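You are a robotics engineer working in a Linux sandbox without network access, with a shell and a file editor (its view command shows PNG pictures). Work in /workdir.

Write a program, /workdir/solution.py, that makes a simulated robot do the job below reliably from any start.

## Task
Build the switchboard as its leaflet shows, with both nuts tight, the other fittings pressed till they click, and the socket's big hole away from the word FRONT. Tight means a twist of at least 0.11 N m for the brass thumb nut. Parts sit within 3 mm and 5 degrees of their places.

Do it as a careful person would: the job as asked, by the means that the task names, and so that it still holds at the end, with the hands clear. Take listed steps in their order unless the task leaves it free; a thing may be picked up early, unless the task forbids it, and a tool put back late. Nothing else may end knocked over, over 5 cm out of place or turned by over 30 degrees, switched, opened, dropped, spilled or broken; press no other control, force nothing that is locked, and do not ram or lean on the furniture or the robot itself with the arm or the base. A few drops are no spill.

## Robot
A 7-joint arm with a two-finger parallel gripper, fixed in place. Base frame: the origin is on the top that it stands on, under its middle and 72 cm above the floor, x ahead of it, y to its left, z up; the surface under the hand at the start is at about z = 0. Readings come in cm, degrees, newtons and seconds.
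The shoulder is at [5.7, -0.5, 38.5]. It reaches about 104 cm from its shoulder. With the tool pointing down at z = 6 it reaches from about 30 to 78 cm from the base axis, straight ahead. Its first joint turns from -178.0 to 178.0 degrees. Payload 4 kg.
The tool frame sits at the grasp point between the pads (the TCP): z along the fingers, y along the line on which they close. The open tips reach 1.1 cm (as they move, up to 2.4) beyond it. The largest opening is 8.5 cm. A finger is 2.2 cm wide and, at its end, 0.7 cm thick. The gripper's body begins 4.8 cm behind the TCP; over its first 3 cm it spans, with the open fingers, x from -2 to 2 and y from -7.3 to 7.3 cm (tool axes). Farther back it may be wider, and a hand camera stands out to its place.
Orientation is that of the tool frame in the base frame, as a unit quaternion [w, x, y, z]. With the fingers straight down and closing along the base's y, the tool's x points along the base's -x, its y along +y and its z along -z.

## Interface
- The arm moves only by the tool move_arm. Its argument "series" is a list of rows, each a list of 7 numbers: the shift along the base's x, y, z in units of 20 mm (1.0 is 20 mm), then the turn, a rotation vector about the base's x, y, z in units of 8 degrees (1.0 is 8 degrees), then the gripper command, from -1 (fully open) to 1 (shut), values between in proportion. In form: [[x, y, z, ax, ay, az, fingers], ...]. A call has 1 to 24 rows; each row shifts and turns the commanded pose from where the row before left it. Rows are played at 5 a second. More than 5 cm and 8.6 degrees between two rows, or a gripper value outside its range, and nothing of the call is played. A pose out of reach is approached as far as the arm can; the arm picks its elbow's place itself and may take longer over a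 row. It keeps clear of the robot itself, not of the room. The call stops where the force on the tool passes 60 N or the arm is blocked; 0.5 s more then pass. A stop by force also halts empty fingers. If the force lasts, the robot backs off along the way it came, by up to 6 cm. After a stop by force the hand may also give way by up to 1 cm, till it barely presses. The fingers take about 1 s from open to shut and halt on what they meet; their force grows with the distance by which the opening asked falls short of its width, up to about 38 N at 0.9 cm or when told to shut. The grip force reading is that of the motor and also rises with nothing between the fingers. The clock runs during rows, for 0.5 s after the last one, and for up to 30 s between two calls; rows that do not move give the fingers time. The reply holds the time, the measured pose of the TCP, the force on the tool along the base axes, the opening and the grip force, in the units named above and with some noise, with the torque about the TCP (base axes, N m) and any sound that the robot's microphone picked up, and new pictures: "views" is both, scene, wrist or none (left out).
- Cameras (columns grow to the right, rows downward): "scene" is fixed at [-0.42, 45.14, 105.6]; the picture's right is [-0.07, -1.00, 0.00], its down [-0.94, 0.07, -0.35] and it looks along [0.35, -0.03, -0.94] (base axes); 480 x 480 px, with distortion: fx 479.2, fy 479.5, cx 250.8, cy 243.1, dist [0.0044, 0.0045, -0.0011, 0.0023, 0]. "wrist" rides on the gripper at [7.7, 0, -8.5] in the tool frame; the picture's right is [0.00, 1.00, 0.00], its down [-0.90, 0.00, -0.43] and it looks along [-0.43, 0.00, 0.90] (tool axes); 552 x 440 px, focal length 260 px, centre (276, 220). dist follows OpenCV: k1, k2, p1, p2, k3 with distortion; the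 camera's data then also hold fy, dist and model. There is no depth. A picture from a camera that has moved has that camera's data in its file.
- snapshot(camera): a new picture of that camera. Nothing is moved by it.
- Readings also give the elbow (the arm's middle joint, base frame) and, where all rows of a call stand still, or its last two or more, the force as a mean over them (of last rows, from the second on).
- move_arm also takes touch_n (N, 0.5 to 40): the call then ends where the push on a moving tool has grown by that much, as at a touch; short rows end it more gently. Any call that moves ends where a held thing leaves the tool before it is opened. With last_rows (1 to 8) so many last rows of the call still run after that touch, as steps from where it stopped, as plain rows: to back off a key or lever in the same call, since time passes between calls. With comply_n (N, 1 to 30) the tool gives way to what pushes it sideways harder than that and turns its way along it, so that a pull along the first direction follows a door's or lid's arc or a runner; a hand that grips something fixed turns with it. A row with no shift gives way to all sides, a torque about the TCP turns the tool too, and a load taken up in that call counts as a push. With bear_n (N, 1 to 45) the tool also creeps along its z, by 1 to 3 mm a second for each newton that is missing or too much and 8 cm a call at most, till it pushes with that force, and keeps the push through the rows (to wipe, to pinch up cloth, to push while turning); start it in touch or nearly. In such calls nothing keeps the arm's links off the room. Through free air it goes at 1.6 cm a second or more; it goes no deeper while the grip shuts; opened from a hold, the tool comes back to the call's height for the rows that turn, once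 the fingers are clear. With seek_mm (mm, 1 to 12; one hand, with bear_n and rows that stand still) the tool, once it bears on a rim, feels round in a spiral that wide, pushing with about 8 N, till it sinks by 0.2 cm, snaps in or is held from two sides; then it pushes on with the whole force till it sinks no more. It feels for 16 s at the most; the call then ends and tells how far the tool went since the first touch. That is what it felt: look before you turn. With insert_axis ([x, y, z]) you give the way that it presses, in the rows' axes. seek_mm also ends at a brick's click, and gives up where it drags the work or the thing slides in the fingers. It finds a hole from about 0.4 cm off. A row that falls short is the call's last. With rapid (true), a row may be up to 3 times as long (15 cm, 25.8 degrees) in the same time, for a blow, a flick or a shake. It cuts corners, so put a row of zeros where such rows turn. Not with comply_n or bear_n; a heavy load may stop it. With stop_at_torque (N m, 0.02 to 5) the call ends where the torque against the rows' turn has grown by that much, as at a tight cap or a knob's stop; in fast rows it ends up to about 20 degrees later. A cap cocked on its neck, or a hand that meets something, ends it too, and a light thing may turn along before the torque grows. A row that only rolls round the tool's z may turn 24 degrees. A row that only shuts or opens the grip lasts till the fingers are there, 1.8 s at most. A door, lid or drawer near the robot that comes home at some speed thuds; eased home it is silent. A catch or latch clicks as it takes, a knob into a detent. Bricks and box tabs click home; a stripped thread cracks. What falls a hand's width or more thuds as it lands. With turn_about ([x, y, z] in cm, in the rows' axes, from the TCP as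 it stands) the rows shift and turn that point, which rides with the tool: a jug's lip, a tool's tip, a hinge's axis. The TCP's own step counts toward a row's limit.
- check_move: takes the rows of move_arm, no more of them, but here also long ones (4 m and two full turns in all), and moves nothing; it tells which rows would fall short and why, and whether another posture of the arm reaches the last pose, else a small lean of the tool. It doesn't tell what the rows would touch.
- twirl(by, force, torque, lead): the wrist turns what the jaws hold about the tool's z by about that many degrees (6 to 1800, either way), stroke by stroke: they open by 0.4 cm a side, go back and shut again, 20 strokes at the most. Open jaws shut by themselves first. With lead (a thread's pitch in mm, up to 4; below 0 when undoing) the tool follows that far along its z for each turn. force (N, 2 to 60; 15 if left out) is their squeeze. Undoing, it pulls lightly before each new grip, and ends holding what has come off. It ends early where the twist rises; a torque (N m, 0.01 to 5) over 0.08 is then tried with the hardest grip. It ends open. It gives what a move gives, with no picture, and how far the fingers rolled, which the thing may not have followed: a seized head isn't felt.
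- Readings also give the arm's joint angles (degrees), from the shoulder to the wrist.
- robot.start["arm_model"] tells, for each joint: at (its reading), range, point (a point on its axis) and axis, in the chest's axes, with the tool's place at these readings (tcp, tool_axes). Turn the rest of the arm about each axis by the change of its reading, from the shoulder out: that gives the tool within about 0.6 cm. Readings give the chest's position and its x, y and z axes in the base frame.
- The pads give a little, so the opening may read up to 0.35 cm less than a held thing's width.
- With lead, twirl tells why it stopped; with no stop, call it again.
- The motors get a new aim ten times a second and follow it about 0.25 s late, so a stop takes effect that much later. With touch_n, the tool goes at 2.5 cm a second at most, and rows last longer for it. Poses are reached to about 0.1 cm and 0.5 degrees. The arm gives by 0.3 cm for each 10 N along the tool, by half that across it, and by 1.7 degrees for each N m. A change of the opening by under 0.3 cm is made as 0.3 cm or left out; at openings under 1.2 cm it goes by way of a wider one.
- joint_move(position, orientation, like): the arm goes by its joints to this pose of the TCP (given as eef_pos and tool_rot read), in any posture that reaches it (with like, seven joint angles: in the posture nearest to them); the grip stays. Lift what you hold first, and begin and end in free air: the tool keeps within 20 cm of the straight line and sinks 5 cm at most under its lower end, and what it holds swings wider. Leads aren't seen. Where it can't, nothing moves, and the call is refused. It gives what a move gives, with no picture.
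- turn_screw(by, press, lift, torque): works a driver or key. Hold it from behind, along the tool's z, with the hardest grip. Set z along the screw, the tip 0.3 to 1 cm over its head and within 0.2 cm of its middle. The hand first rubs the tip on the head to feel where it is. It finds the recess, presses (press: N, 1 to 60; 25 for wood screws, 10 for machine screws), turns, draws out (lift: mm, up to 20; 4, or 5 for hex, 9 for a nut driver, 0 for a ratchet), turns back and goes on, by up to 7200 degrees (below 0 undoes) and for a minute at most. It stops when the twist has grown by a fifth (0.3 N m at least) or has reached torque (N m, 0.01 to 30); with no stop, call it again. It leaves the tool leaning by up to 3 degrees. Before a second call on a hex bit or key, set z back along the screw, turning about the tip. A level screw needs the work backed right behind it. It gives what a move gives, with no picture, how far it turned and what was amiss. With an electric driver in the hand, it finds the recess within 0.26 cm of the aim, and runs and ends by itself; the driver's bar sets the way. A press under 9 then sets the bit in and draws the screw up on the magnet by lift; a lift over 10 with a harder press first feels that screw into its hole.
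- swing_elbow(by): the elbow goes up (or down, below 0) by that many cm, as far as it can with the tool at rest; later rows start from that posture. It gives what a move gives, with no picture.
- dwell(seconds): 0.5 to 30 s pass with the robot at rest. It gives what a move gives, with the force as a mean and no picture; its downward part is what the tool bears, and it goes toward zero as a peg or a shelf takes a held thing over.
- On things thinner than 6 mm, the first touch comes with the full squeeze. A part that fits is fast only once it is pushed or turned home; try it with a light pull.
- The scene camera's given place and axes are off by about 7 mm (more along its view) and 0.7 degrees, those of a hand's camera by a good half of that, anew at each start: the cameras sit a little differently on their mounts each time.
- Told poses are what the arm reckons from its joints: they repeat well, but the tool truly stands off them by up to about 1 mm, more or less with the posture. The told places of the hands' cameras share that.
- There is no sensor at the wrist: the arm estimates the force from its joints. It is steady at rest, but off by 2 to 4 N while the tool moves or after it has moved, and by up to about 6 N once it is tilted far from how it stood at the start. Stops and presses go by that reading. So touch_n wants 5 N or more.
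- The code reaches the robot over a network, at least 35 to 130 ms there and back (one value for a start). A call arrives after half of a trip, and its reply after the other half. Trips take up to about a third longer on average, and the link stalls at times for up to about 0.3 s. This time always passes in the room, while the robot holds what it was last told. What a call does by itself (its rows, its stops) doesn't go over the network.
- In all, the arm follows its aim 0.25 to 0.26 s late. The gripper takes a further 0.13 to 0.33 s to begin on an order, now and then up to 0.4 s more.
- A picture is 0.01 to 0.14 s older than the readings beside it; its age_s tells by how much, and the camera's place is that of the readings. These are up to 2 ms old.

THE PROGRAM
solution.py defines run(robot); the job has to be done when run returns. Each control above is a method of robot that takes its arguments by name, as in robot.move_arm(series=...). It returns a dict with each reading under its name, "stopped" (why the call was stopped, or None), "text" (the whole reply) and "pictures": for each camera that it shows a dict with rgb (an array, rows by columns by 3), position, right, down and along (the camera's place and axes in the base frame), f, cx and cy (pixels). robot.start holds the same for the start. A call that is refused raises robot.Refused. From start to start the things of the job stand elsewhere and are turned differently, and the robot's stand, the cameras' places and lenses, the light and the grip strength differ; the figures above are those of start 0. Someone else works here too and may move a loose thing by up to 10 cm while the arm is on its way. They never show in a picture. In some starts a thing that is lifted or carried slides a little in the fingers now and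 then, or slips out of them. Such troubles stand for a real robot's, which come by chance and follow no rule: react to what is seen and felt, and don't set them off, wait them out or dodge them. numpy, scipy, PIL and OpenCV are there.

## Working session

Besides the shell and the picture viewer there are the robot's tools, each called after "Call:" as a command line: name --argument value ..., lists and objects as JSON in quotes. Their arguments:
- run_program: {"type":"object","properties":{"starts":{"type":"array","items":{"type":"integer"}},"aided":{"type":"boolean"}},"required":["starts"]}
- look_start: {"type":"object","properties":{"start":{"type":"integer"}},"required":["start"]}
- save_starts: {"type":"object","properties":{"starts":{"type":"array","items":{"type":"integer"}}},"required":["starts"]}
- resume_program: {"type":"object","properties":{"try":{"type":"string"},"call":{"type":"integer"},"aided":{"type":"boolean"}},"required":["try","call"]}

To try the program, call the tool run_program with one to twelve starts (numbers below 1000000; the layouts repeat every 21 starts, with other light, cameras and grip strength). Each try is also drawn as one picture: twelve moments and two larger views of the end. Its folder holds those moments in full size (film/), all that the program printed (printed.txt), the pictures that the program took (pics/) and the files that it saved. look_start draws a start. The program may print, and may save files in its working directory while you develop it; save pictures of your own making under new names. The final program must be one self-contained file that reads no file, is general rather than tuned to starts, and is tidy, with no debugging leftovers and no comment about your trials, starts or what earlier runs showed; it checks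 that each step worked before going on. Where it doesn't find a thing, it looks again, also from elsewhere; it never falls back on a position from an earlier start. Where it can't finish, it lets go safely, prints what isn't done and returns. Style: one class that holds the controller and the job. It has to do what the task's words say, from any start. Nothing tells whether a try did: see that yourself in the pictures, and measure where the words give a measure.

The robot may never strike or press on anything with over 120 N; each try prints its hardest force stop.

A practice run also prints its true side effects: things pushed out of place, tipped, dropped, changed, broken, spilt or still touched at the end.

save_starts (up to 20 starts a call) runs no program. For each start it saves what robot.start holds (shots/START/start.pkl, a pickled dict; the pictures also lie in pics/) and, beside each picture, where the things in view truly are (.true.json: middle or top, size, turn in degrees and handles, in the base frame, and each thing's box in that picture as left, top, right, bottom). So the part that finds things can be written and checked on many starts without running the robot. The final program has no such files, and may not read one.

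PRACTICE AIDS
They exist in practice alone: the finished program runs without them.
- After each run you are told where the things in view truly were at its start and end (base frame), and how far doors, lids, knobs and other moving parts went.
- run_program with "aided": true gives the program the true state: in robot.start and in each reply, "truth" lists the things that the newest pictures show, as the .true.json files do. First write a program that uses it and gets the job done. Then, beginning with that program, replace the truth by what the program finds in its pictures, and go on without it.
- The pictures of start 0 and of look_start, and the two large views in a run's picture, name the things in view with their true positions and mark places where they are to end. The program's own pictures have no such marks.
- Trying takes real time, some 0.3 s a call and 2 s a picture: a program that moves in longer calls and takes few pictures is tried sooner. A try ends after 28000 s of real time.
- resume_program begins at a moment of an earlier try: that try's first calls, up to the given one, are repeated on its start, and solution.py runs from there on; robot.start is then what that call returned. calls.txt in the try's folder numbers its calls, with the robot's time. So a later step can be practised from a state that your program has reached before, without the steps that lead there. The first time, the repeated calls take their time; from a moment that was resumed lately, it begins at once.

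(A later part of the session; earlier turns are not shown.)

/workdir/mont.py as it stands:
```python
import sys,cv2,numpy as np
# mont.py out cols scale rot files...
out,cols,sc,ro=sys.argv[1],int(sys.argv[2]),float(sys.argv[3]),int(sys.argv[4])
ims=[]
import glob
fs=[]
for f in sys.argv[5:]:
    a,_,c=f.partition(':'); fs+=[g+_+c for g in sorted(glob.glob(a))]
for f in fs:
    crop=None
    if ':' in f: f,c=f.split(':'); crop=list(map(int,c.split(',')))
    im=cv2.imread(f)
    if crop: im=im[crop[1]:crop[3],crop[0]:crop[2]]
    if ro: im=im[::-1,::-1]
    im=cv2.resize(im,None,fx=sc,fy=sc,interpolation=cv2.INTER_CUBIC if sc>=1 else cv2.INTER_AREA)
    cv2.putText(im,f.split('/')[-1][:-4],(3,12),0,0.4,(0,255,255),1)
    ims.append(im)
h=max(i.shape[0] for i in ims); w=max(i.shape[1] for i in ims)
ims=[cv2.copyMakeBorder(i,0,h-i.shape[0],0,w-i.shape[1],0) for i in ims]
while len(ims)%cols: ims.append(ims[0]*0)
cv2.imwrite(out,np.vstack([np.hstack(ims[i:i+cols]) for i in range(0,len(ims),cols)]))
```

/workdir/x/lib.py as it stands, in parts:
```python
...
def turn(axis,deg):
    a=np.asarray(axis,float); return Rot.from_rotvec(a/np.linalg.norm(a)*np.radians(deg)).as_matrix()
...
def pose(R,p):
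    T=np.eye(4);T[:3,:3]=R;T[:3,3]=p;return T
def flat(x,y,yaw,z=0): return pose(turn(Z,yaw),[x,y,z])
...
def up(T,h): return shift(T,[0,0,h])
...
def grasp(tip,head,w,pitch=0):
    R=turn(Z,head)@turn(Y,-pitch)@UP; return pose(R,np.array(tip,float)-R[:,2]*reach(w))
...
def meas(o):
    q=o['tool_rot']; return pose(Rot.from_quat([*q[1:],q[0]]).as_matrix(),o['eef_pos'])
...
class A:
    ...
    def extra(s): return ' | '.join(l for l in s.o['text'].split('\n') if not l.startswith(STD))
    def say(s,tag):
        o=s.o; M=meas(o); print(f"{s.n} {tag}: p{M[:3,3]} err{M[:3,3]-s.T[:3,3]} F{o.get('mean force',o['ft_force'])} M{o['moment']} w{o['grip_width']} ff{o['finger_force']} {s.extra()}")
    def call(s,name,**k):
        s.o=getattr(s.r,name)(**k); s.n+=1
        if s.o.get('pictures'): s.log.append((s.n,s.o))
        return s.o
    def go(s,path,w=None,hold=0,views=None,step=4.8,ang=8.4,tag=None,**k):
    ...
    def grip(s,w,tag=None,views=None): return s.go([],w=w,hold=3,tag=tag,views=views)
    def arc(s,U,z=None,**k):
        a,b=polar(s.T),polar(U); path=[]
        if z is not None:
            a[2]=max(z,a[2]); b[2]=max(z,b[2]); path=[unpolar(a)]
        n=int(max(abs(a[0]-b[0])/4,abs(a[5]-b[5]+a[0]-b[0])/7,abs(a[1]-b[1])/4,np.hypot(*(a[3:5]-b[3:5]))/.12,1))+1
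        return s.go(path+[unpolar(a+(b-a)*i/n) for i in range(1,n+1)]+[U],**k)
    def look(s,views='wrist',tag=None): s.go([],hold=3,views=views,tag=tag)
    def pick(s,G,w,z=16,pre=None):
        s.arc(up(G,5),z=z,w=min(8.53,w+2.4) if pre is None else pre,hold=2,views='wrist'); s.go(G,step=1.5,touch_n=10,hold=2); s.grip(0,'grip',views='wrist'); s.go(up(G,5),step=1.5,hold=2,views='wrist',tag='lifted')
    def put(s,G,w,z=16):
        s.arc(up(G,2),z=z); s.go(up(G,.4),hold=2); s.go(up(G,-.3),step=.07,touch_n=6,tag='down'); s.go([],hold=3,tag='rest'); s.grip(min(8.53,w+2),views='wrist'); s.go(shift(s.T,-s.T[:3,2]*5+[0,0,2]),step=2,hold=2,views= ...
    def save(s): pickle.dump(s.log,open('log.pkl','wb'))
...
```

```bash
cd /workdir; cat runs/016_start0/printed.txt | cut -c1-900 | head -30
```

```text
1 twirl: p[29.73 22.83  8.93] err[0. 0. 0.] F[-0.92, -0.42, 1.52] M[0.15, -0.27, 0.02] w2.97 ff0.1 fingers rolled: 360.0 | strokes: 3
2 twirl: p[29.74 22.84  8.84] err[0. 0. 0.] F[0.41, 0.34, 1.32] M[-0.22, -0.01, 0.0] w2.97 ff0.0 fingers rolled: 360.0 | strokes: 3
3 twirl: p[29.71 22.84  8.83] err[0. 0. 0.] F[-1.17, 0.89, 0.83] M[-0.21, -0.21, -0.06] w2.97 ff0.0 fingers rolled: 2.0 | strokes: 2 | stopped: the twist at the wrist rose to the torque asked for
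t: 348.1
eef_pos: [29.71, 22.84, 8.83]
tool_rot: [0.003, 0.991, -0.137, 0.004]
ft_force: [-1.2, 1.0, 0.9]
mean force: [-1.17, 0.89, 0.83]
moment: [-0.21, -0.21, -0.06]
grip_width: 2.97
finger_force: 0.0
joint angles: [49.0, 40.1, 6.4, 129.4, -18.7, 11.2, -41.3]
elbow: [24.2, 20.12, 70.59]
chest position: [0.0, 0.01, 38.48]
chest axes: [[1.0, 0.0, 0.0], [0.0, 1.0, 0.0], [0.0, 0.0, 1.0]]
fingers rolled: 2.0
strokes: 2
stopped: the twist at the wrist rose to the torque asked for
{'stopped': 'the twist at the wrist rose to the torque asked for', 't': 348.1, 'eef_pos': [29.71, 22.84, 8.83], 'tool_rot': [0.003, 0.991, -0.137, 0.004], 'ft_force': [-1.2, 1.0, 0.9], 'mean force': [-1.17, 0.89, 0.83], 'moment': [-0.21, -0.21, -0.06], 'grip_width': 2.97, 'finger_force': 0.0, 'joint angles': [49.0, 40.1, 6.4, 129.4, -18.7, 11.2, -41.3], 'elbow': [24.2, 20.12, 70.59], 'chest position': [0.0, 0.01, 38.48], 'chest axes': [[1.0, 0.0, 0.0], [0.0, 1.0, 0.0], [0.0, 0.0, 1.0]], 'fingers rolled': 2.0, 'strokes': 2}
4 after: p[29.71 22.84  8.83] err[0. 0. 0.] F[-1.13, 0.85, 0.84] M[-0.22, -0.19, -0.06] w2.97 ff0.0 
5 grip: p[29.71 22.84  8.83] err[0. 0. 0.] F[-1.1, 0.72, 0.95] M[-0.15, -0.14, -0.03] w1.92 ff37.8 
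6 zero: p[29.71 22.84  8.83] err[0. 0. 0.] F[-1.07, 0.72, 1.1] M[-0.22, -0.19, 0.05] w1.92 ff38.1 
7 twist: p[29.71 22.84  8.83] err[0. 0. 0.] F[-1.09, 0.1, -0.34] M[-0.04, -0.13, 0.02] w1.92 ff38.0 
-42.0
8 twist: p[29.71 22.84  8.83] err[0. 0. 0.] F[-1.9, 0.52, -0.46] M[-0.16, -0.19, -0.04] w1.92 ff38.2 
-42.7
9 twist: p[29.71 22.84  8.83] err[0. 0. 0.] F[-1.62, -0.22, 0.33] M[0.05, -0.28, 0.1] w1.97 ff37.8 
-43.4
10 twist: p[29.71 22.84  8.83] err[0. 0. 0.] F[-1.04, -1.09, 0.55] M[0.14, -0.01, -0.01] w1.97 ff37.6 
-44.2
```

```bash
cd /workdir; cat > x/e5.py <<'EOF'
def run(robot):
    a=A(robot,4)
    a.call('twirl',by=1800,force=15,torque=.12,lead=.7); a.T=meas(a.o); a.say('twirl')
    for t in (.12,.15,.18,.2,.25,.3,.4,.5,.7):
        a.call('twirl',by=60,force=15,torque=t,lead=.7); a.T=meas(a.o); print(t,a.o['t'],a.extra())
        a.w=3; a.look()
    a.save()
EOF
cat x/lib.py x/e5.py > solution.py; ls -l --time-style=full-iso runs/01[0-6]*/printed.txt | cut -c40-
```

```text
5 08:29:33.151887744 +0000 runs/010_start0/printed.txt
5 08:34:16.783884986 +0000 runs/011_start0/printed.txt
5 08:37:58.647882830 +0000 runs/012_start0/printed.txt
5 08:41:55.307880529 +0000 runs/013_start0/printed.txt
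5 08:47:20.779877365 +0000 runs/014_start0/printed.txt
5 08:57:07.719871659 +0000 runs/015_start0/printed.txt
5 09:09:58.923864162 +0000 runs/016_start0/printed.txt
```

Call:
resume_program --try "015_start0" --call 38

```text
start 0: the program ran to its end; ended at 466 s after 19 calls; force stops 0; side effects: none; picture: runs/017_start0/film.png
truly, at the start (base frame, cm): switchboard base middle [29.6, 35.3, 3.7], turned -88.0 degrees; grid frame middle [20.1, 32.2, 0.4], turned -90.0 degrees; terminal block middle [27.1, 70.2, 0.8], turned -75.0 degrees; brass thumb nut middle [36.0, 64.8, 0.5], turned -4.0 degrees; brass thumb nut middle [21.4, 11.8, 0.5], turned -52.0 degrees; rocker module middle [21.6, 56.6, 1.1], turned -92.0 degrees; rocker module middle [52.7, 77.3, 1.1], turned -58.0 degrees; rocker module middle [38.2, 12.5, 1.1], turned -80.0 degrees; fan regulator module middle [12.4, 49.5, 2.3], turned 51.0 degrees; red indicator module middle [52.8, 8.8, 1.1], turned 133.0 degrees; socket module middle [23.9, 79.8, 1.8], turned 77.0 degrees; black charger module middle [39.7, 59.4, 1.1], turned 55.0 degrees; cover plate middle [40.1, 31.5, 0.7], turned -90.0 degrees; regulator knob middle [12.2, 35.5, 0.8], turned -139.0 degrees; arcade stick leaflet middle [58.1, -20.5, 13.3], turned -90.0 degrees; ball top middle [38.8, -2.2, 1.6], turned -90.0 degrees
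truly, at the end (base frame, cm): switchboard base middle [29.4, 35.2, 3.7], turned -89.0 degrees; grid frame middle [29.4, 35.3, 6.0], turned -89.0 degrees; terminal block middle [27.1, 70.2, 0.8], turned -75.0 degrees; brass thumb nut middle [36.0, 64.8, 0.5], turned -4.0 degrees; brass thumb nut middle [29.6, 22.8, 6.8], turned -106.0 degrees; rocker module middle [21.6, 56.6, 1.1], turned -92.0 degrees; rocker module middle [52.7, 77.3, 1.1], turned -58.0 degrees; rocker module middle [38.2, 12.5, 1.1], turned -80.0 degrees; fan regulator module middle [12.4, 49.5, 2.3], turned 51.0 degrees; red indicator module middle [52.8, 8.8, 1.1], turned 133.0 degrees; socket module middle [23.9, 79.8, 1.8], turned 77.0 degrees; black charger module middle [39.7, 59.4, 1.1], turned 55.0 degrees; cover plate middle [40.1, 31.5, 0.7], turned -90.0 degrees; regulator knob middle [12.2, 35.5, 0.8], turned -139.0 degrees; steel thumb nut middle [28.8, 3.5, 0.5], turned -90.0 degrees; steel thumb nut middle [34.8, 3.5, 0.5], turned -90.0 degrees
1 twirl: p[29.64 22.82  8.82] err[0. 0. 0.] F[1.25, -0.99, 1.01] M[-0.07, 0.18, 0.07] w2.97 ff0.1 fingers rolled: 730.0 | strokes: 5
0.12 341.1 fingers rolled: 17.0 | strokes: 2 | stopped: the twist at the wrist rose to the torque asked for
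0.15 354.2 fingers rolled: 2.0 | strokes: 2 | stopped: the twist at the wrist rose to the torque asked for
0.18 367.3 fingers rolled: 2.0 | strokes: 2 | stopped: the twist at the wrist rose to the torque asked for
0.2 380.4 fingers rolled: 1.0 | strokes: 2 | stopped: the twist at the wrist rose to the torque asked for
0.25 398.9 fingers rolled: 2.0 | strokes: 2 | stopped: the twist at the wrist rose to the torque asked for
0.3 418.5 fingers rolled: 1.0 | strokes: 2 | stopped: the twist at the wrist rose to the torque asked for
0.4 427.1 fingers rolled: 60.0 | strokes: 1
0.5 449.1 fingers rolled: 60.0 | strokes: 2
0.7 464.3 fingers rolled: 60.0 | strokes: 1
```

```bash
cd /workdir; python3 mont.py v/a.png 3 1 0 $(ls runs/017_start0/pics/*wrist.png | tail -9| sed 's/$/:0,130,552,350/')
```

```text
(no output)
```

View /workdir/v/a.png

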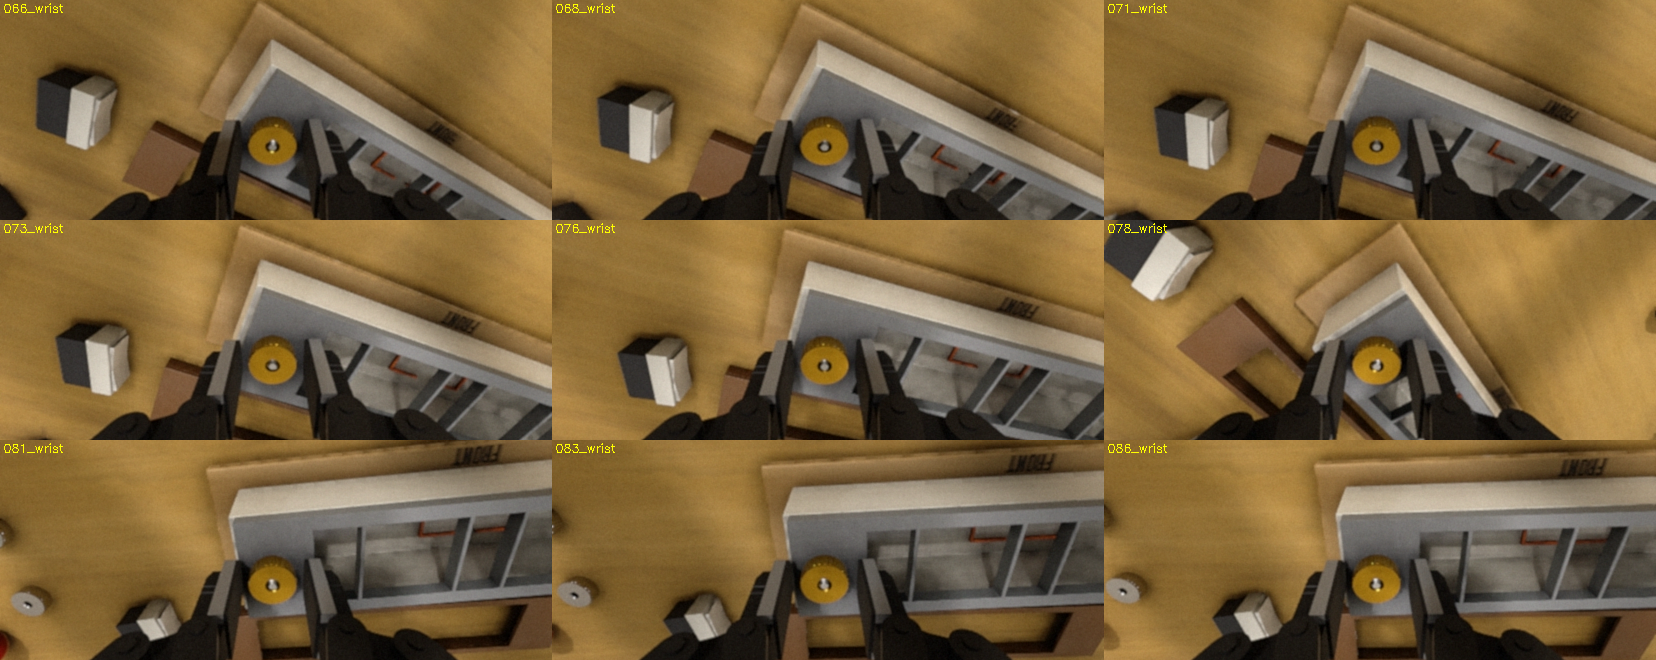

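```bash
cd /workdir; for d in runs/00[789]_*; do echo $d $(stat -c '%w' $d | cut -c12-19) $(ls -l --time-style=+%T $d/pics/*.png | awk '{print $6}' | sed -n '1p;$p' | tr '\n' ' ') $(stat -c '%y' $d/printed.txt | cut -c12-19) $(tail -1 $d/calls.txt); done; for d in runs/01[0-7]_*; do echo $d $(stat -c '%w' $d | cut -c12-19) $(ls -l --time-style=+%T $d/pics/*.png | awk '{print $6}' | sed -n '1p;$p' | tr '\n' ' ') $(stat -c '%y' $d/printed.txt | cut -c12-19) $(tail -1 $d/calls.txt); done; nproc; ps aux --sort=-%cpu | head -5
```

```text
runs/007_start12 08:17:37 00:00:00 00:00:00 08:18:10 10 25.3 s snapshot
runs/007_start7 08:17:37 00:00:00 00:00:00 08:18:10 10 25.1 s snapshot
runs/008_start1 08:19:10 00:00:00 00:00:00 08:19:57 10 26.5 s snapshot
runs/008_start10 08:20:21 00:00:00 00:00:00 08:20:23 11 28.1 s snapshot
runs/008_start23 08:19:09 00:00:00 00:00:00 08:19:58 11 26.7 s snapshot
runs/008_start3 08:19:43 00:00:00 00:00:00 08:20:28 10 27.1 s snapshot
runs/008_start4 08:19:09 00:00:00 00:00:00 08:19:54 10 26.8 s snapshot
runs/008_start42 08:19:11 00:00:00 00:00:00 08:19:13 10 25.5 s snapshot
runs/008_start5 08:20:20 00:00:00 00:00:00 08:20:53 10 26.0 s snapshot
runs/008_start6 08:19:45 00:00:00 00:00:00 08:20:28 10 26.1 s snapshot
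runs/008_start8 08:19:48 00:00:00 00:00:00 08:19:51 10 26.3 s snapshot
runs/008_start9 08:19:41 00:00:00 00:00:00 08:20:27 10 26.7 s snapshot
runs/009_start11 08:22:13 00:00:00 00:00:00 08:22:51 10 27.3 s snapshot
runs/009_start13 08:22:13 00:00:00 00:00:00 08:22:16 11 27.5 s snapshot
runs/009_start14 08:22:16 00:00:00 00:00:00 08:22:53 10 19.8 s snapshot
runs/009_start15 08:21:30 00:00:00 00:00:00 08:22:19 10 26.9 s snapshot
runs/009_start16 08:21:31 00:00:00 00:00:00 08:22:21 10 26.5 s snapshot
runs/009_start17 08:21:31 00:00:00 00:00:00 08:21:33 11 26.7 s snapshot
runs/009_start18 08:22:13 00:00:00 00:00:00 08:22:53 10 26.5 s snapshot
runs/009_start19 08:22:40 00:00:00 00:00:00 08:22:42 10 27.3 s snapshot
runs/009_start20 08:21:31 00:00:00 00:00:00 08:21:33 10 24.4 s snapshot
runs/010_start0 08:27:29 00:00:00 00:00:00 08:29:33 42 79.8 s move_arm
runs/011_start0 08:30:51 00:00:00 00:00:00 08:34:16 69 125.3 s move_arm
runs/012_start0 08:35:27 00:00:00 00:00:00 08:37:58 98 180.0 s move_arm
runs/013_start0 08:39:38 00:00:00 00:00:00 08:41:55 38 87.0 s move_arm
runs/014_start0 08:42:52 00:00:00 00:00:00 08:47:20 42 157.1 s move_arm
runs/015_start0 08:48:20 00:00:00 00:00:00 08:57:07 39 263.4 s move_arm
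runs/016_start0 08:58:36 00:00:00 00:00:00 09:09:58 54 367.2 s move_arm
runs/017_start0 09:11:04 00:00:00 00:00:00 09:17:17 57 465.7 s move_arm
2
USER       PID %CPU %MEM    VSZ   RSS TTY      STAT START   TIME COMMAND
agent     2949 16.6  0.1   7112  4236 ?        R    09:18   0:00 ps aux --sort=-%cpu
agent     2598  5.8  0.0   5520  2804 ?        S    09:17   0:00 bash /dev/fd/3
root         1  0.7  0.3  66816 12800 ?        S<Ll 07:52   0:40 /process_api --firecracker-init --addr 0.0.0.0:2024 --max-ws-buffer-size 32768 --block-local-connections --log-vsock-port 5002 --control-vsock-port 5001 --listen-vsock-port 2024 --tcp-readiness-only --auth-required
```

```bash
cd /workdir
python3 - <<'EOF'
s=open('x/e4.py').read()
s=s[:s.index('def run')]
s+='''
def press(a,U,tag):
    a.arc(up(U,4),z=16,hold=3,views='wrist',tag='hover '+tag)
    a.go(up(U,2.4),step=1)
    for h in (2,1.6,1.2,.8,.4,.1,-.2,-.5,-.8,-1.1,-1.4):
        a.go(up(U,h),step=.2,hold=2,tag='h%.1f'%h)
        if 'heard' in a.o['text'] or a.o['ft_force'][2]>32: break
    a.go(up(meas(a.o),0),hold=1,views='wrist')
def away(a,w):
    a.grip(w); a.go(up(a.T,7),step=2,hold=3,views='wrist')
def run(robot):
    a=A(robot)
    grid(a)
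    B=flat(29.54,35.43,-88.6)
    P=flat(38.2,12.62,100); G=grasp([.75,0,.75],0,4.5,-25)
    a.pick(P@G,4.5,z=14)
    M=P@pose(turn(Y,87),[-1.95,0,1.05]); H=np.linalg.inv(M)@P@G
    Q=flat(0,58,96); a.put(Q@H,4.5,z=12)
    G=grasp([0,0,2.45],0,4.5)
    a.pick(Q@G,4.5,z=10)
    press(a,B@flat(-4*2.35,0,180,4.2)@G,'rocker'); away(a,6)
    P=flat(12.4,49.62,51); a.pick(P@G,4.5,z=16)
    press(a,B@flat(-.5*2.35,0,180,4.2)@G,'reg'); away(a,6)
    P=flat(40,31.68,-90.2); G=grasp([0,0,.2],0,5.8)
    a.save()
'''
open('x/e6.py','w').write(s)
EOF
cat x/lib.py x/e6.py > solution.py
```

```text
(no output)
```

Call:
run_program --starts '[0]'

```text
start 0: the program ran to its end; ended at 116 s after 55 calls; force stops 0; side effects: none; picture: runs/018_start0/film.png
truly, at the start (base frame, cm): switchboard base middle [29.6, 35.3, 3.7], turned -88.0 degrees; grid frame middle [20.1, 32.2, 0.4], turned -90.0 degrees; terminal block middle [27.1, 70.2, 0.8], turned -75.0 degrees; brass thumb nut middle [36.0, 64.8, 0.5], turned -4.0 degrees; brass thumb nut middle [21.4, 11.8, 0.5], turned -52.0 degrees; rocker module middle [21.6, 56.6, 1.1], turned -92.0 degrees; rocker module middle [52.7, 77.3, 1.1], turned -58.0 degrees; rocker module middle [38.2, 12.5, 1.1], turned -80.0 degrees; fan regulator module middle [12.4, 49.5, 2.3], turned 51.0 degrees; red indicator module middle [52.8, 8.8, 1.1], turned 133.0 degrees; socket module middle [23.9, 79.8, 1.8], turned 77.0 degrees; black charger module middle [39.7, 59.4, 1.1], turned 55.0 degrees; cover plate middle [40.1, 31.5, 0.7], turned -90.0 degrees; regulator knob middle [12.2, 35.5, 0.8], turned -139.0 degrees; arcade stick leaflet middle [58.1, -20.5, 13.3], turned -90.0 degrees; ball top middle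 [38.8, -2.2, 1.6], turned -90.0 degrees
truly, at the end (base frame, cm): switchboard base middle [29.6, 35.3, 3.7], turned -88.0 degrees; grid frame middle [30.5, 38.2, 6.0], turned -83.0 degrees; terminal block middle [27.1, 70.2, 0.8], turned -75.0 degrees; brass thumb nut middle [36.0, 64.8, 0.5], turned -4.0 degrees; brass thumb nut middle [21.4, 11.8, 0.5], turned -52.0 degrees; rocker module middle [21.6, 56.6, 1.1], turned -92.0 degrees; rocker module middle [52.7, 77.3, 1.1], turned -58.0 degrees; rocker module middle [29.9, 46.2, 7.7], turned -79.0 degrees; fan regulator module middle [29.6, 36.6, 8.7], turned 92.0 degrees; red indicator module middle [52.8, 8.8, 1.1], turned 133.0 degrees; socket module middle [23.9, 79.8, 1.8], turned 77.0 degrees; black charger module middle [39.7, 59.4, 1.1], turned 55.0 degrees; cover plate middle [40.1, 31.5, 0.7], turned -90.0 degrees; regulator knob middle [12.2, 35.5, 0.8], turned -139.0 degrees; switchboard leaflet middle [57.0, 45.8, 13.3], turned -88.0 degrees; steel thumb nut middle [28.8, 3.5, 0.5], turned -90.0 degrees
l got
19 rest: p[ 0.18 56.4   4.1 ] err[0.   0.01 0.  ] F[-0.03, 1.11, 3.13] M[-0.85, 0.0, 0.23] w4.48 ff36.7 
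24 grip: p[ 0.03 58.    4.59] err[ 0.03  0.   -0.06] F[0.98, 2.25, 1.9] M[-0.35, 0.05, 0.21] w4.48 ff37.7 
25 lifted: p[ 0.   58.03  9.54] err[ 0.    0.03 -0.11] F[0.49, 0.67, 1.92] M[-0.03, -0.02, -0.12] w4.48 ff37.6 
26 hover rocker: p[29.35 44.82 12.8 ] err[ 0.04 -0.01 -0.05] F[0.67, 0.27, 0.76] M[-0.16, 0.08, 0.09] w4.48 ff37.0 
28 h2.0: p[29.33 44.83 11.  ] err[0.02 0.   0.15] F[-0.94, -0.1, 5.96] M[-0.31, -0.13, 0.26] w4.48 ff37.4 
29 h1.6: p[29.34 44.85 10.99] err[0.03 0.02 0.54] F[-1.68, -2.31, 13.57] M[-0.39, -0.02, 0.29] w4.48 ff37.8 
30 h1.2: p[29.35 44.86 10.99] err[0.04 0.03 0.94] F[-2.47, -4.1, 19.61] M[-0.45, 0.06, 0.3] w4.48 ff37.3 
31 h0.8: p[29.35 44.88 10.98] err[0.04 0.05 1.33] F[-3.46, -4.86, 26.65] M[-0.5, 0.04, 0.26] w4.48 ff37.6 
32 h0.4: p[29.42 45.04 10.9 ] err[0.11 0.21 1.65] F[-3.03, -4.52, 31.5] M[-0.45, -0.01, 0.15] w4.48 ff37.6 
33 h0.1: p[29.49 45.3  10.61] err[0.18 0.47 1.66] F[-2.49, -2.51, 32.16] M[-0.38, 0.18, 0.12] w4.56 ff37.5 
34 h-0.2: p[29.57 45.44 10.47] err[0.26 0.61 1.82] F[-1.4, 0.53, 30.76] M[-0.28, 0.0, 0.29] w4.56 ff38.3 
35 h-0.5: p[29.57 45.46 10.07] err[0.26 0.63 1.72] F[-0.99, 2.53, 30.71] M[-0.38, 0.11, 0.09] w4.56 ff37.8 
36 h-0.8: p[29.59 45.46  9.76] err[0.28 0.63 1.71] F[-0.31, 2.15, 30.83] M[-0.28, 0.33, 0.13] w4.56 ff38.1 
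37 h-1.1: p[29.6  45.49  9.44] err[0.29 0.66 1.69] F[-0.79, 1.28, 32.09] M[-0.16, 0.15, 0.01] w4.56 ff38.0 
38 h-1.4: p[29.61 45.53  9.21] err[0.3  0.7  1.76] F[-0.38, 3.36, 30.77] M[-0.29, 0.2, 0.13] w4.56 ff37.9 
44 grip: p[12.35 49.61  4.64] err[-0.05 -0.01 -0.01] F[0.88, -0.43, 1.41] M[-0.02, -0.04, 0.21] w4.48 ff37.6 
45 lifted: p[12.41 49.59  9.56] err[ 0.01 -0.03 -0.09] F[-0.22, 0.91, 1.09] M[-0.24, 0.04, -0.1] w4.48 ff36.9 
46 hover reg: p[29.54 36.56 12.83] err[ 0.03 -0.04 -0.02] F[1.78, 0.3, 1.06] M[-0.04, 0.13, 0.15] w4.48 ff37.1 
48 h2.0: p[29.56 36.61 11.07] err[0.05 0.01 0.22] F[-0.41, -0.38, 5.73] M[-0.03, -0.03, 0.19] w4.48 ff37.1 
49 h1.6: p[29.56 36.61 11.07] err[0.05 0.01 0.62] F[-0.16, -2.84, 14.36] M[-0.04, -0.02, 0.21] w4.48 ff37.2 
50 h1.2: p[29.57 36.62 11.06] err[0.06 0.02 1.01] F[-1.29, -4.88, 23.04] M[-0.08, 0.1, 0.2] w4.48 ff36.9 
51 h0.8: p[29.56 36.63 11.05] err[0.05 0.03 1.4 ] F[-2.56, -5.48, 31.3] M[-0.17, 0.05, 0.15] w4.48 ff38.1 
52 h0.4: p[29.58 36.69 10.79] err[0.07 0.09 1.54] F[-3.75, -5.96, 34.42] M[-0.19, -0.09, 0.09] w4.48 ff37.0
```

```bash
cd /workdir; cut -c1-150 runs/018_start0/printed.txt | sed 's/M\[[^]]*\]//' ; python3 mont.py v/a.png 4 1 0 $(ls runs/018_start0/pics/*wrist.png | tail -n +7| sed 's/$/:76,80,476,360/')
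```

```text
4 grip: p[20.09 30.07  2.6 ] err[-0.01  0.02  0.12] F[-0.21, 0.72, 2.47]  w2.57 ff37.4 
5 lifted: p[20.1  30.06  7.52] err[0.   0.01 0.04] F[-0.11, 0.33, 1.46]  w2.57 ff38.3 
6 hover: p[29.6  33.06 13.18] err[-0.01 -0.02  0.1 ] F[0.74, -0.75, 1.6]  w0.0 ff28.1 stopped in row 9: the held thing left the t
8 down: p[29.61 33.15  9.93] err[0.   0.07 2.15] F[-0.3, 0.1, 3.7]  w0.0 ff27.7 stopped in row 6: the force on the tool changed b
9 rest: p[29.61 33.16  9.93] err[0.   0.01 0.  ] F[-0.4, 0.26, 3.45]  w0.0 ff27.4 
10 open: p[29.62 33.12  9.86] err[ 0.01 -0.03 -0.07] F[-1.11, 0.53, 3.13]  w4.05 ff0.2 
11 out: p[29.59 33.1  18.91] err[-0.02 -0.05 -0.02] F[-0.33, 0.92, 2.02]  w4.05 ff0.0 
12 None: p[37.91 14.17  7.67] err[ 0.   -0.1  -0.07] F[-1.33, -0.55, -0.22]  w6.97 ff0.1 heard: thud
14 grip: p[37.86 14.16  2.73] err[-0.05 -0.11 -0.01] F[-0.3, -0.1, 1.74]  w4.48 ff36.6 
15 lifted: p[37.86 14.22  7.73] err[-0.05 -0.05 -0.01] F[-1.67, 0.4, 2.25]  w4.48 ff36.9 
18 down: p[ 0.18 56.39  4.1 ] err[ 0.02 -0.12  0.69] F[-0.2, 1.1, 3.2]  w4.48 ff37.1 stopped in row 7: the force on the tool chang
19 rest: p[ 0.18 56.4   4.1 ] err[0.   0.01 0.  ] F[-0.03, 1.11, 3.13]  w4.48 ff36.7 
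24 grip: p[ 0.03 58.    4.59] err[ 0.03  0.   -0.06] F[0.98, 2.25, 1.9]  w4.48 ff37.7 
25 lifted: p[ 0.   58.03  9.54] err[ 0.    0.03 -0.11] F[0.49, 0.67, 1.92]  w4.48 ff37.6 
26 hover rocker: p[29.35 44.82 12.8 ] err[ 0.04 -0.01 -0.05] F[0.67, 0.27, 0.76]  w4.48 ff37.0 
28 h2.0: p[29.33 44.83 11.  ] err[0.02 0.   0.15] F[-0.94, -0.1, 5.96]  w4.48 ff37.4 
29 h1.6: p[29.34 44.85 10.99] err[0.03 0.02 0.54] F[-1.68, -2.31, 13.57]  w4.48 ff37.8 
30 h1.2: p[29.35 44.86 10.99] err[0.04 0.03 0.94] F[-2.47, -4.1, 19.61]  w4.48 ff37.3 
31 h0.8: p[29.35 44.88 10.98] err[0.04 0.05 1.33] F[-3.46, -4.86, 26.65]  w4.48 ff37.6 
32 h0.4: p[29.42 45.04 10.9 ] err[0.11 0.21 1.65] F[-3.03, -4.52, 31.5]  w4.48 ff37.6 
33 h0.1: p[29.49 45.3  10.61] err[0.18 0.47 1.66] F[-2.49, -2.51, 32.16]  w4.56 ff37.5 
34 h-0.2: p[29.57 45.44 10.47] err[0.26 0.61 1.82] F[-1.4, 0.53, 30.76]  w4.56 ff38.3 
35 h-0.5: p[29.57 45.46 10.07] err[0.26 0.63 1.72] F[-0.99, 2.53, 30.71]  w4.56 ff37.8 
36 h-0.8: p[29.59 45.46  9.76] err[0.28 0.63 1.71] F[-0.31, 2.15, 30.83]  w4.56 ff38.1 
37 h-1.1: p[29.6  45.49  9.44] err[0.29 0.66 1.69] F[-0.79, 1.28, 32.09]  w4.56 ff38.0 
38 h-1.4: p[29.61 45.53  9.21] err[0.3  0.7  1.76] F[-0.38, 3.36, 30.77]  w4.56 ff37.9 
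44 grip: p[12.35 49.61  4.64] err[-0.05 -0.01 -0.01] F[0.88, -0.43, 1.41]  w4.48 ff37.6 
45 lifted: p[12.41 49.59  9.56] err[ 0.01 -0.03 -0.09] F[-0.22, 0.91, 1.09]  w4.48 ff36.9 
46 hover reg: p[29.54 36.56 12.83] err[ 0.03 -0.04 -0.02] F[1.78, 0.3, 1.06]  w4.48 ff37.1 
48 h2.0: p[29.56 36.61 11.07] err[0.05 0.01 0.22] F[-0.41, -0.38, 5.73]  w4.48 ff37.1 
49 h1.6: p[29.56 36.61 11.07] err[0.05 0.01 0.62] F[-0.16, -2.84, 14.36]  w4.48 ff37.2 
50 h1.2: p[29.57 36.62 11.06] err[0.06 0.02 1.01] F[-1.29, -4.88, 23.04]  w4.48 ff36.9 
51 h0.8: p[29.56 36.63 11.05] err[0.05 0.03 1.4 ] F[-2.56, -5.48, 31.3]  w4.48 ff38.1 
52 h0.4: p[29.58 36.69 10.79] err[0.07 0.09 1.54] F[-3.75, -5.96, 34.42]  w4.48 ff37.0 
```

View /workdir/v/a.png

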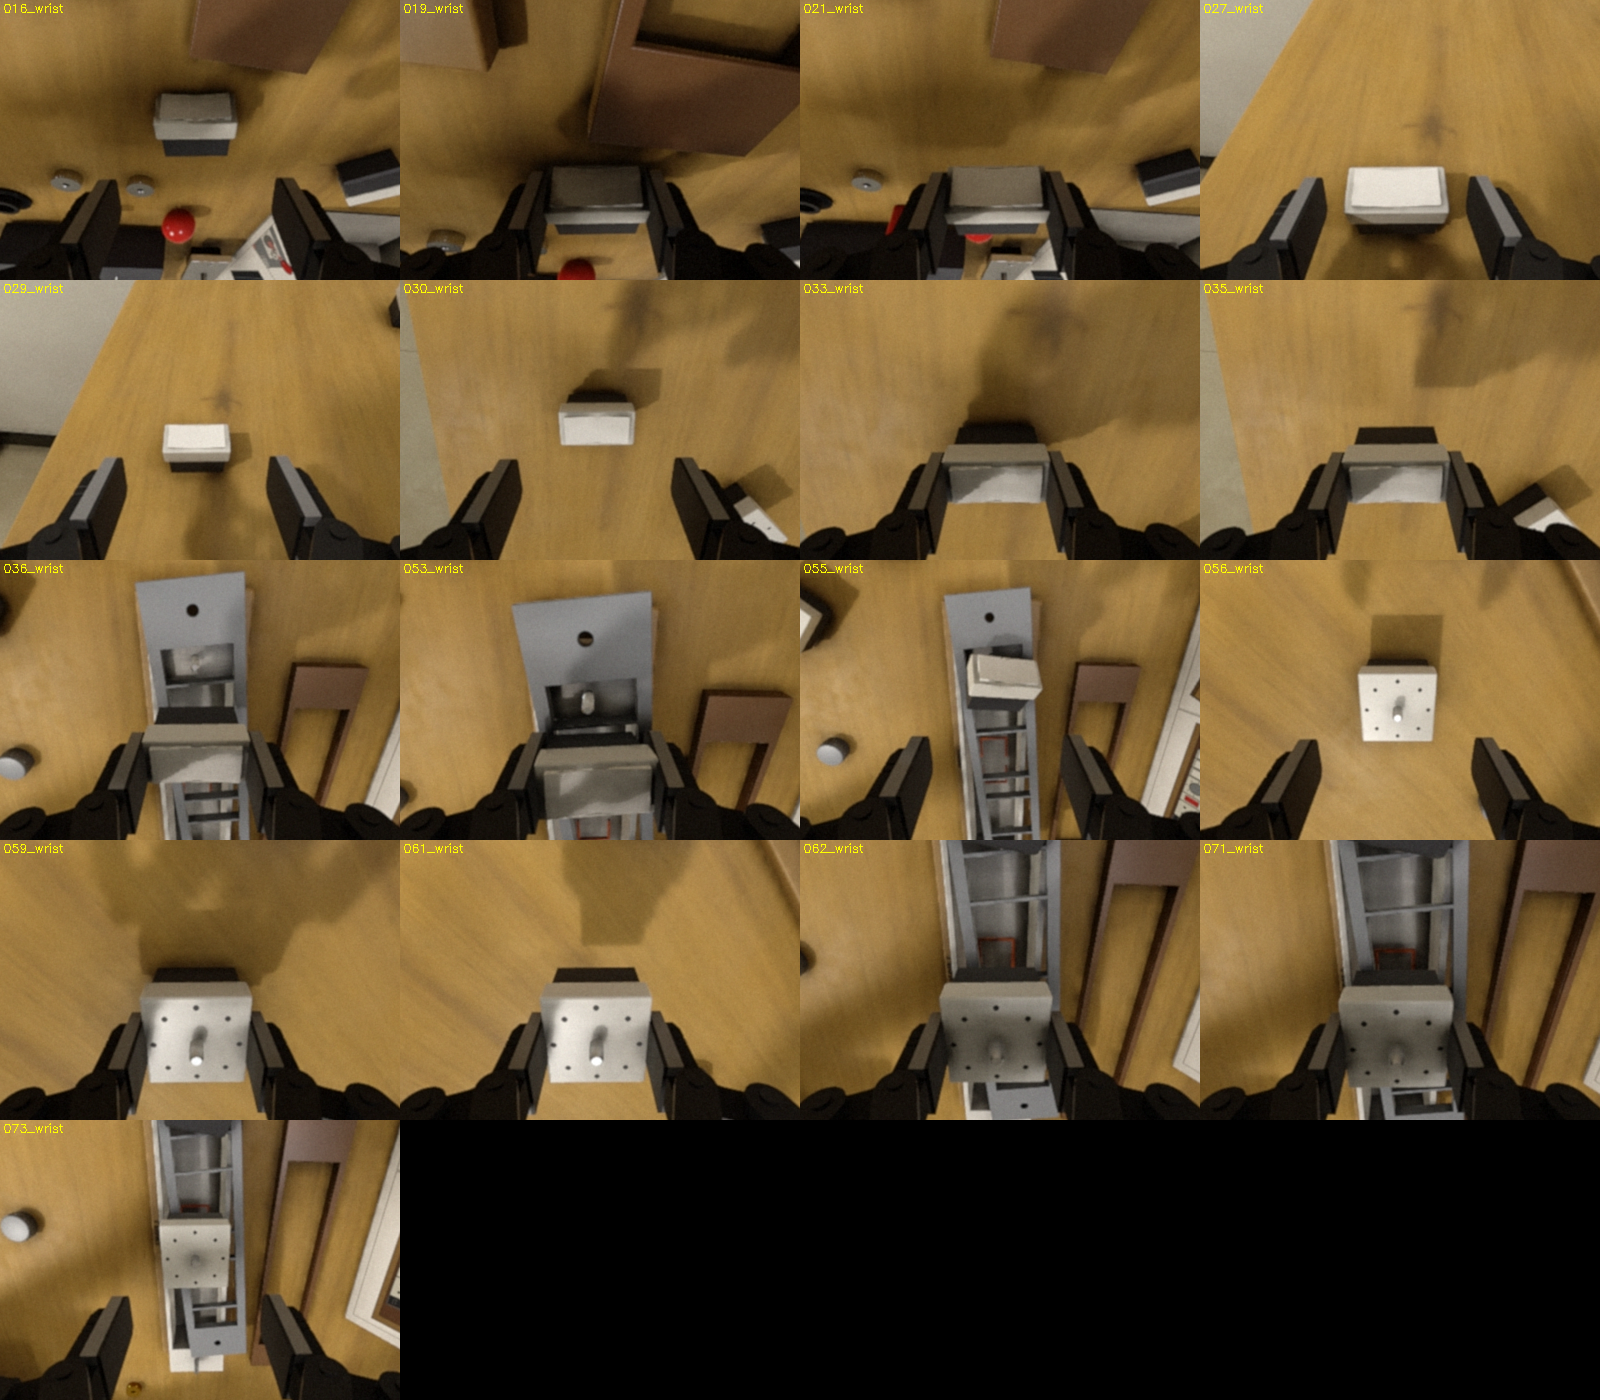

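```bash
cd /workdir
python3 - <<'EOF'
import pickle,glob,cv2,numpy as np
ims=[]
for f in sorted(glob.glob('runs/00[789]_*/log.pkl')):
    L=pickle.load(open(f,'rb')); im=L[3]['pictures']['wrist']['rgb'][:330,:,::-1].copy(); cv2.putText(im,f.split('/')[1][9:],(5,25),0,.9,(0,255,255),2); ims.append(cv2.resize(im,None,fx=.72,fy=.72,interpolation=cv2.INTER_AREA))
ims=ims[:20]
cv2.imwrite('v/a.png',np.vstack([np.hstack(ims[i:i+4]) for i in range(0,20,4)]))
EOF
```

```text
(no output)
```

View /workdir/v/a.png

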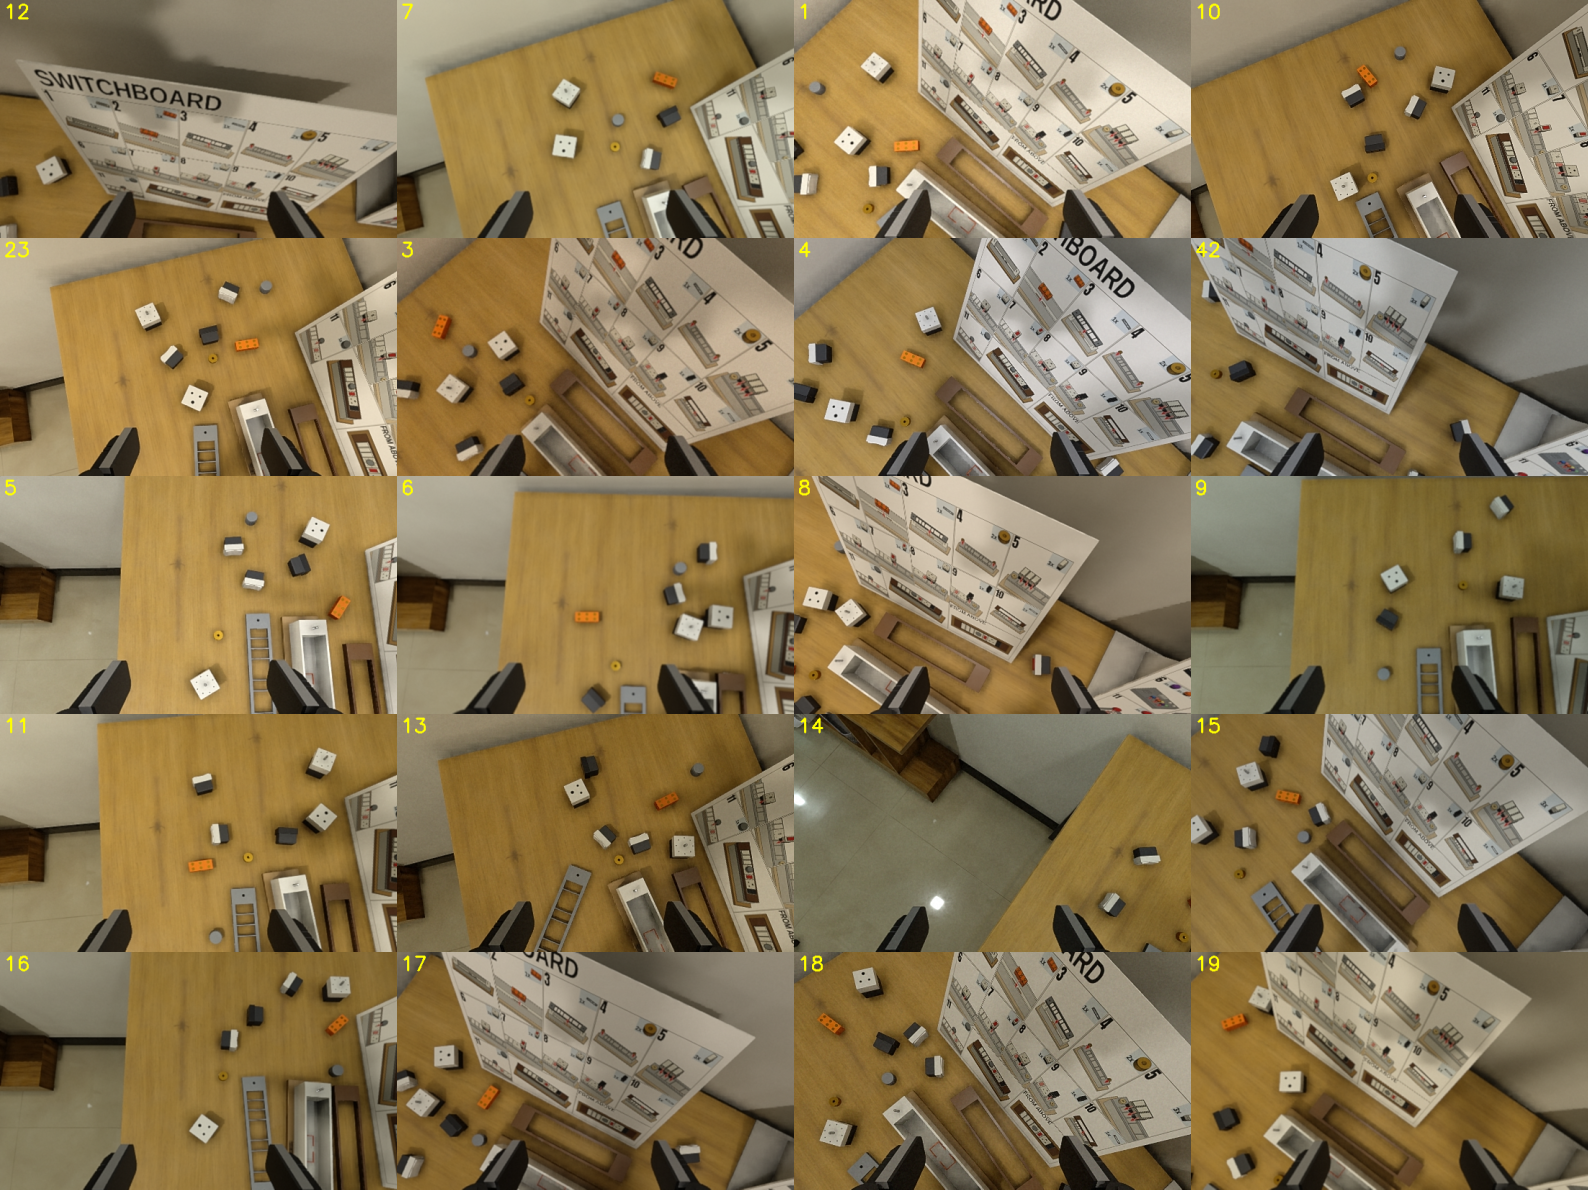

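```bash
cd /workdir; python3 mont.py v/a.png 4 2 0 d0/20rockw.png:180,120,380,290 d0/21rockw.png:180,120,380,290 d0/42redw.png:180,120,380,290 d0/43redw.png:180,120,380,290 d0/44redw.png:180,120,380,290 d0/33chgw.png:180,120,380,290 d0/34chgw.png:180,120,380,290 d0/17regw.png:180,120,380,290 d0/14knobw.png:180,120,380,290 d0/31nutw.png:180,120,380,290 d0/28sockw.png:180,120,380,290 d0/25termw.png:180,120,380,290 runs/018_start0/pics/027_wrist.png:180,200,380,370 runs/018_start0/pics/035_wrist.png:180,200,380,370 runs/018_start0/pics/061_wrist.png:180,180,380,350 runs/015_start0/pics/029_wrist.png:180,180,380,350
```

```text
(no output)
```

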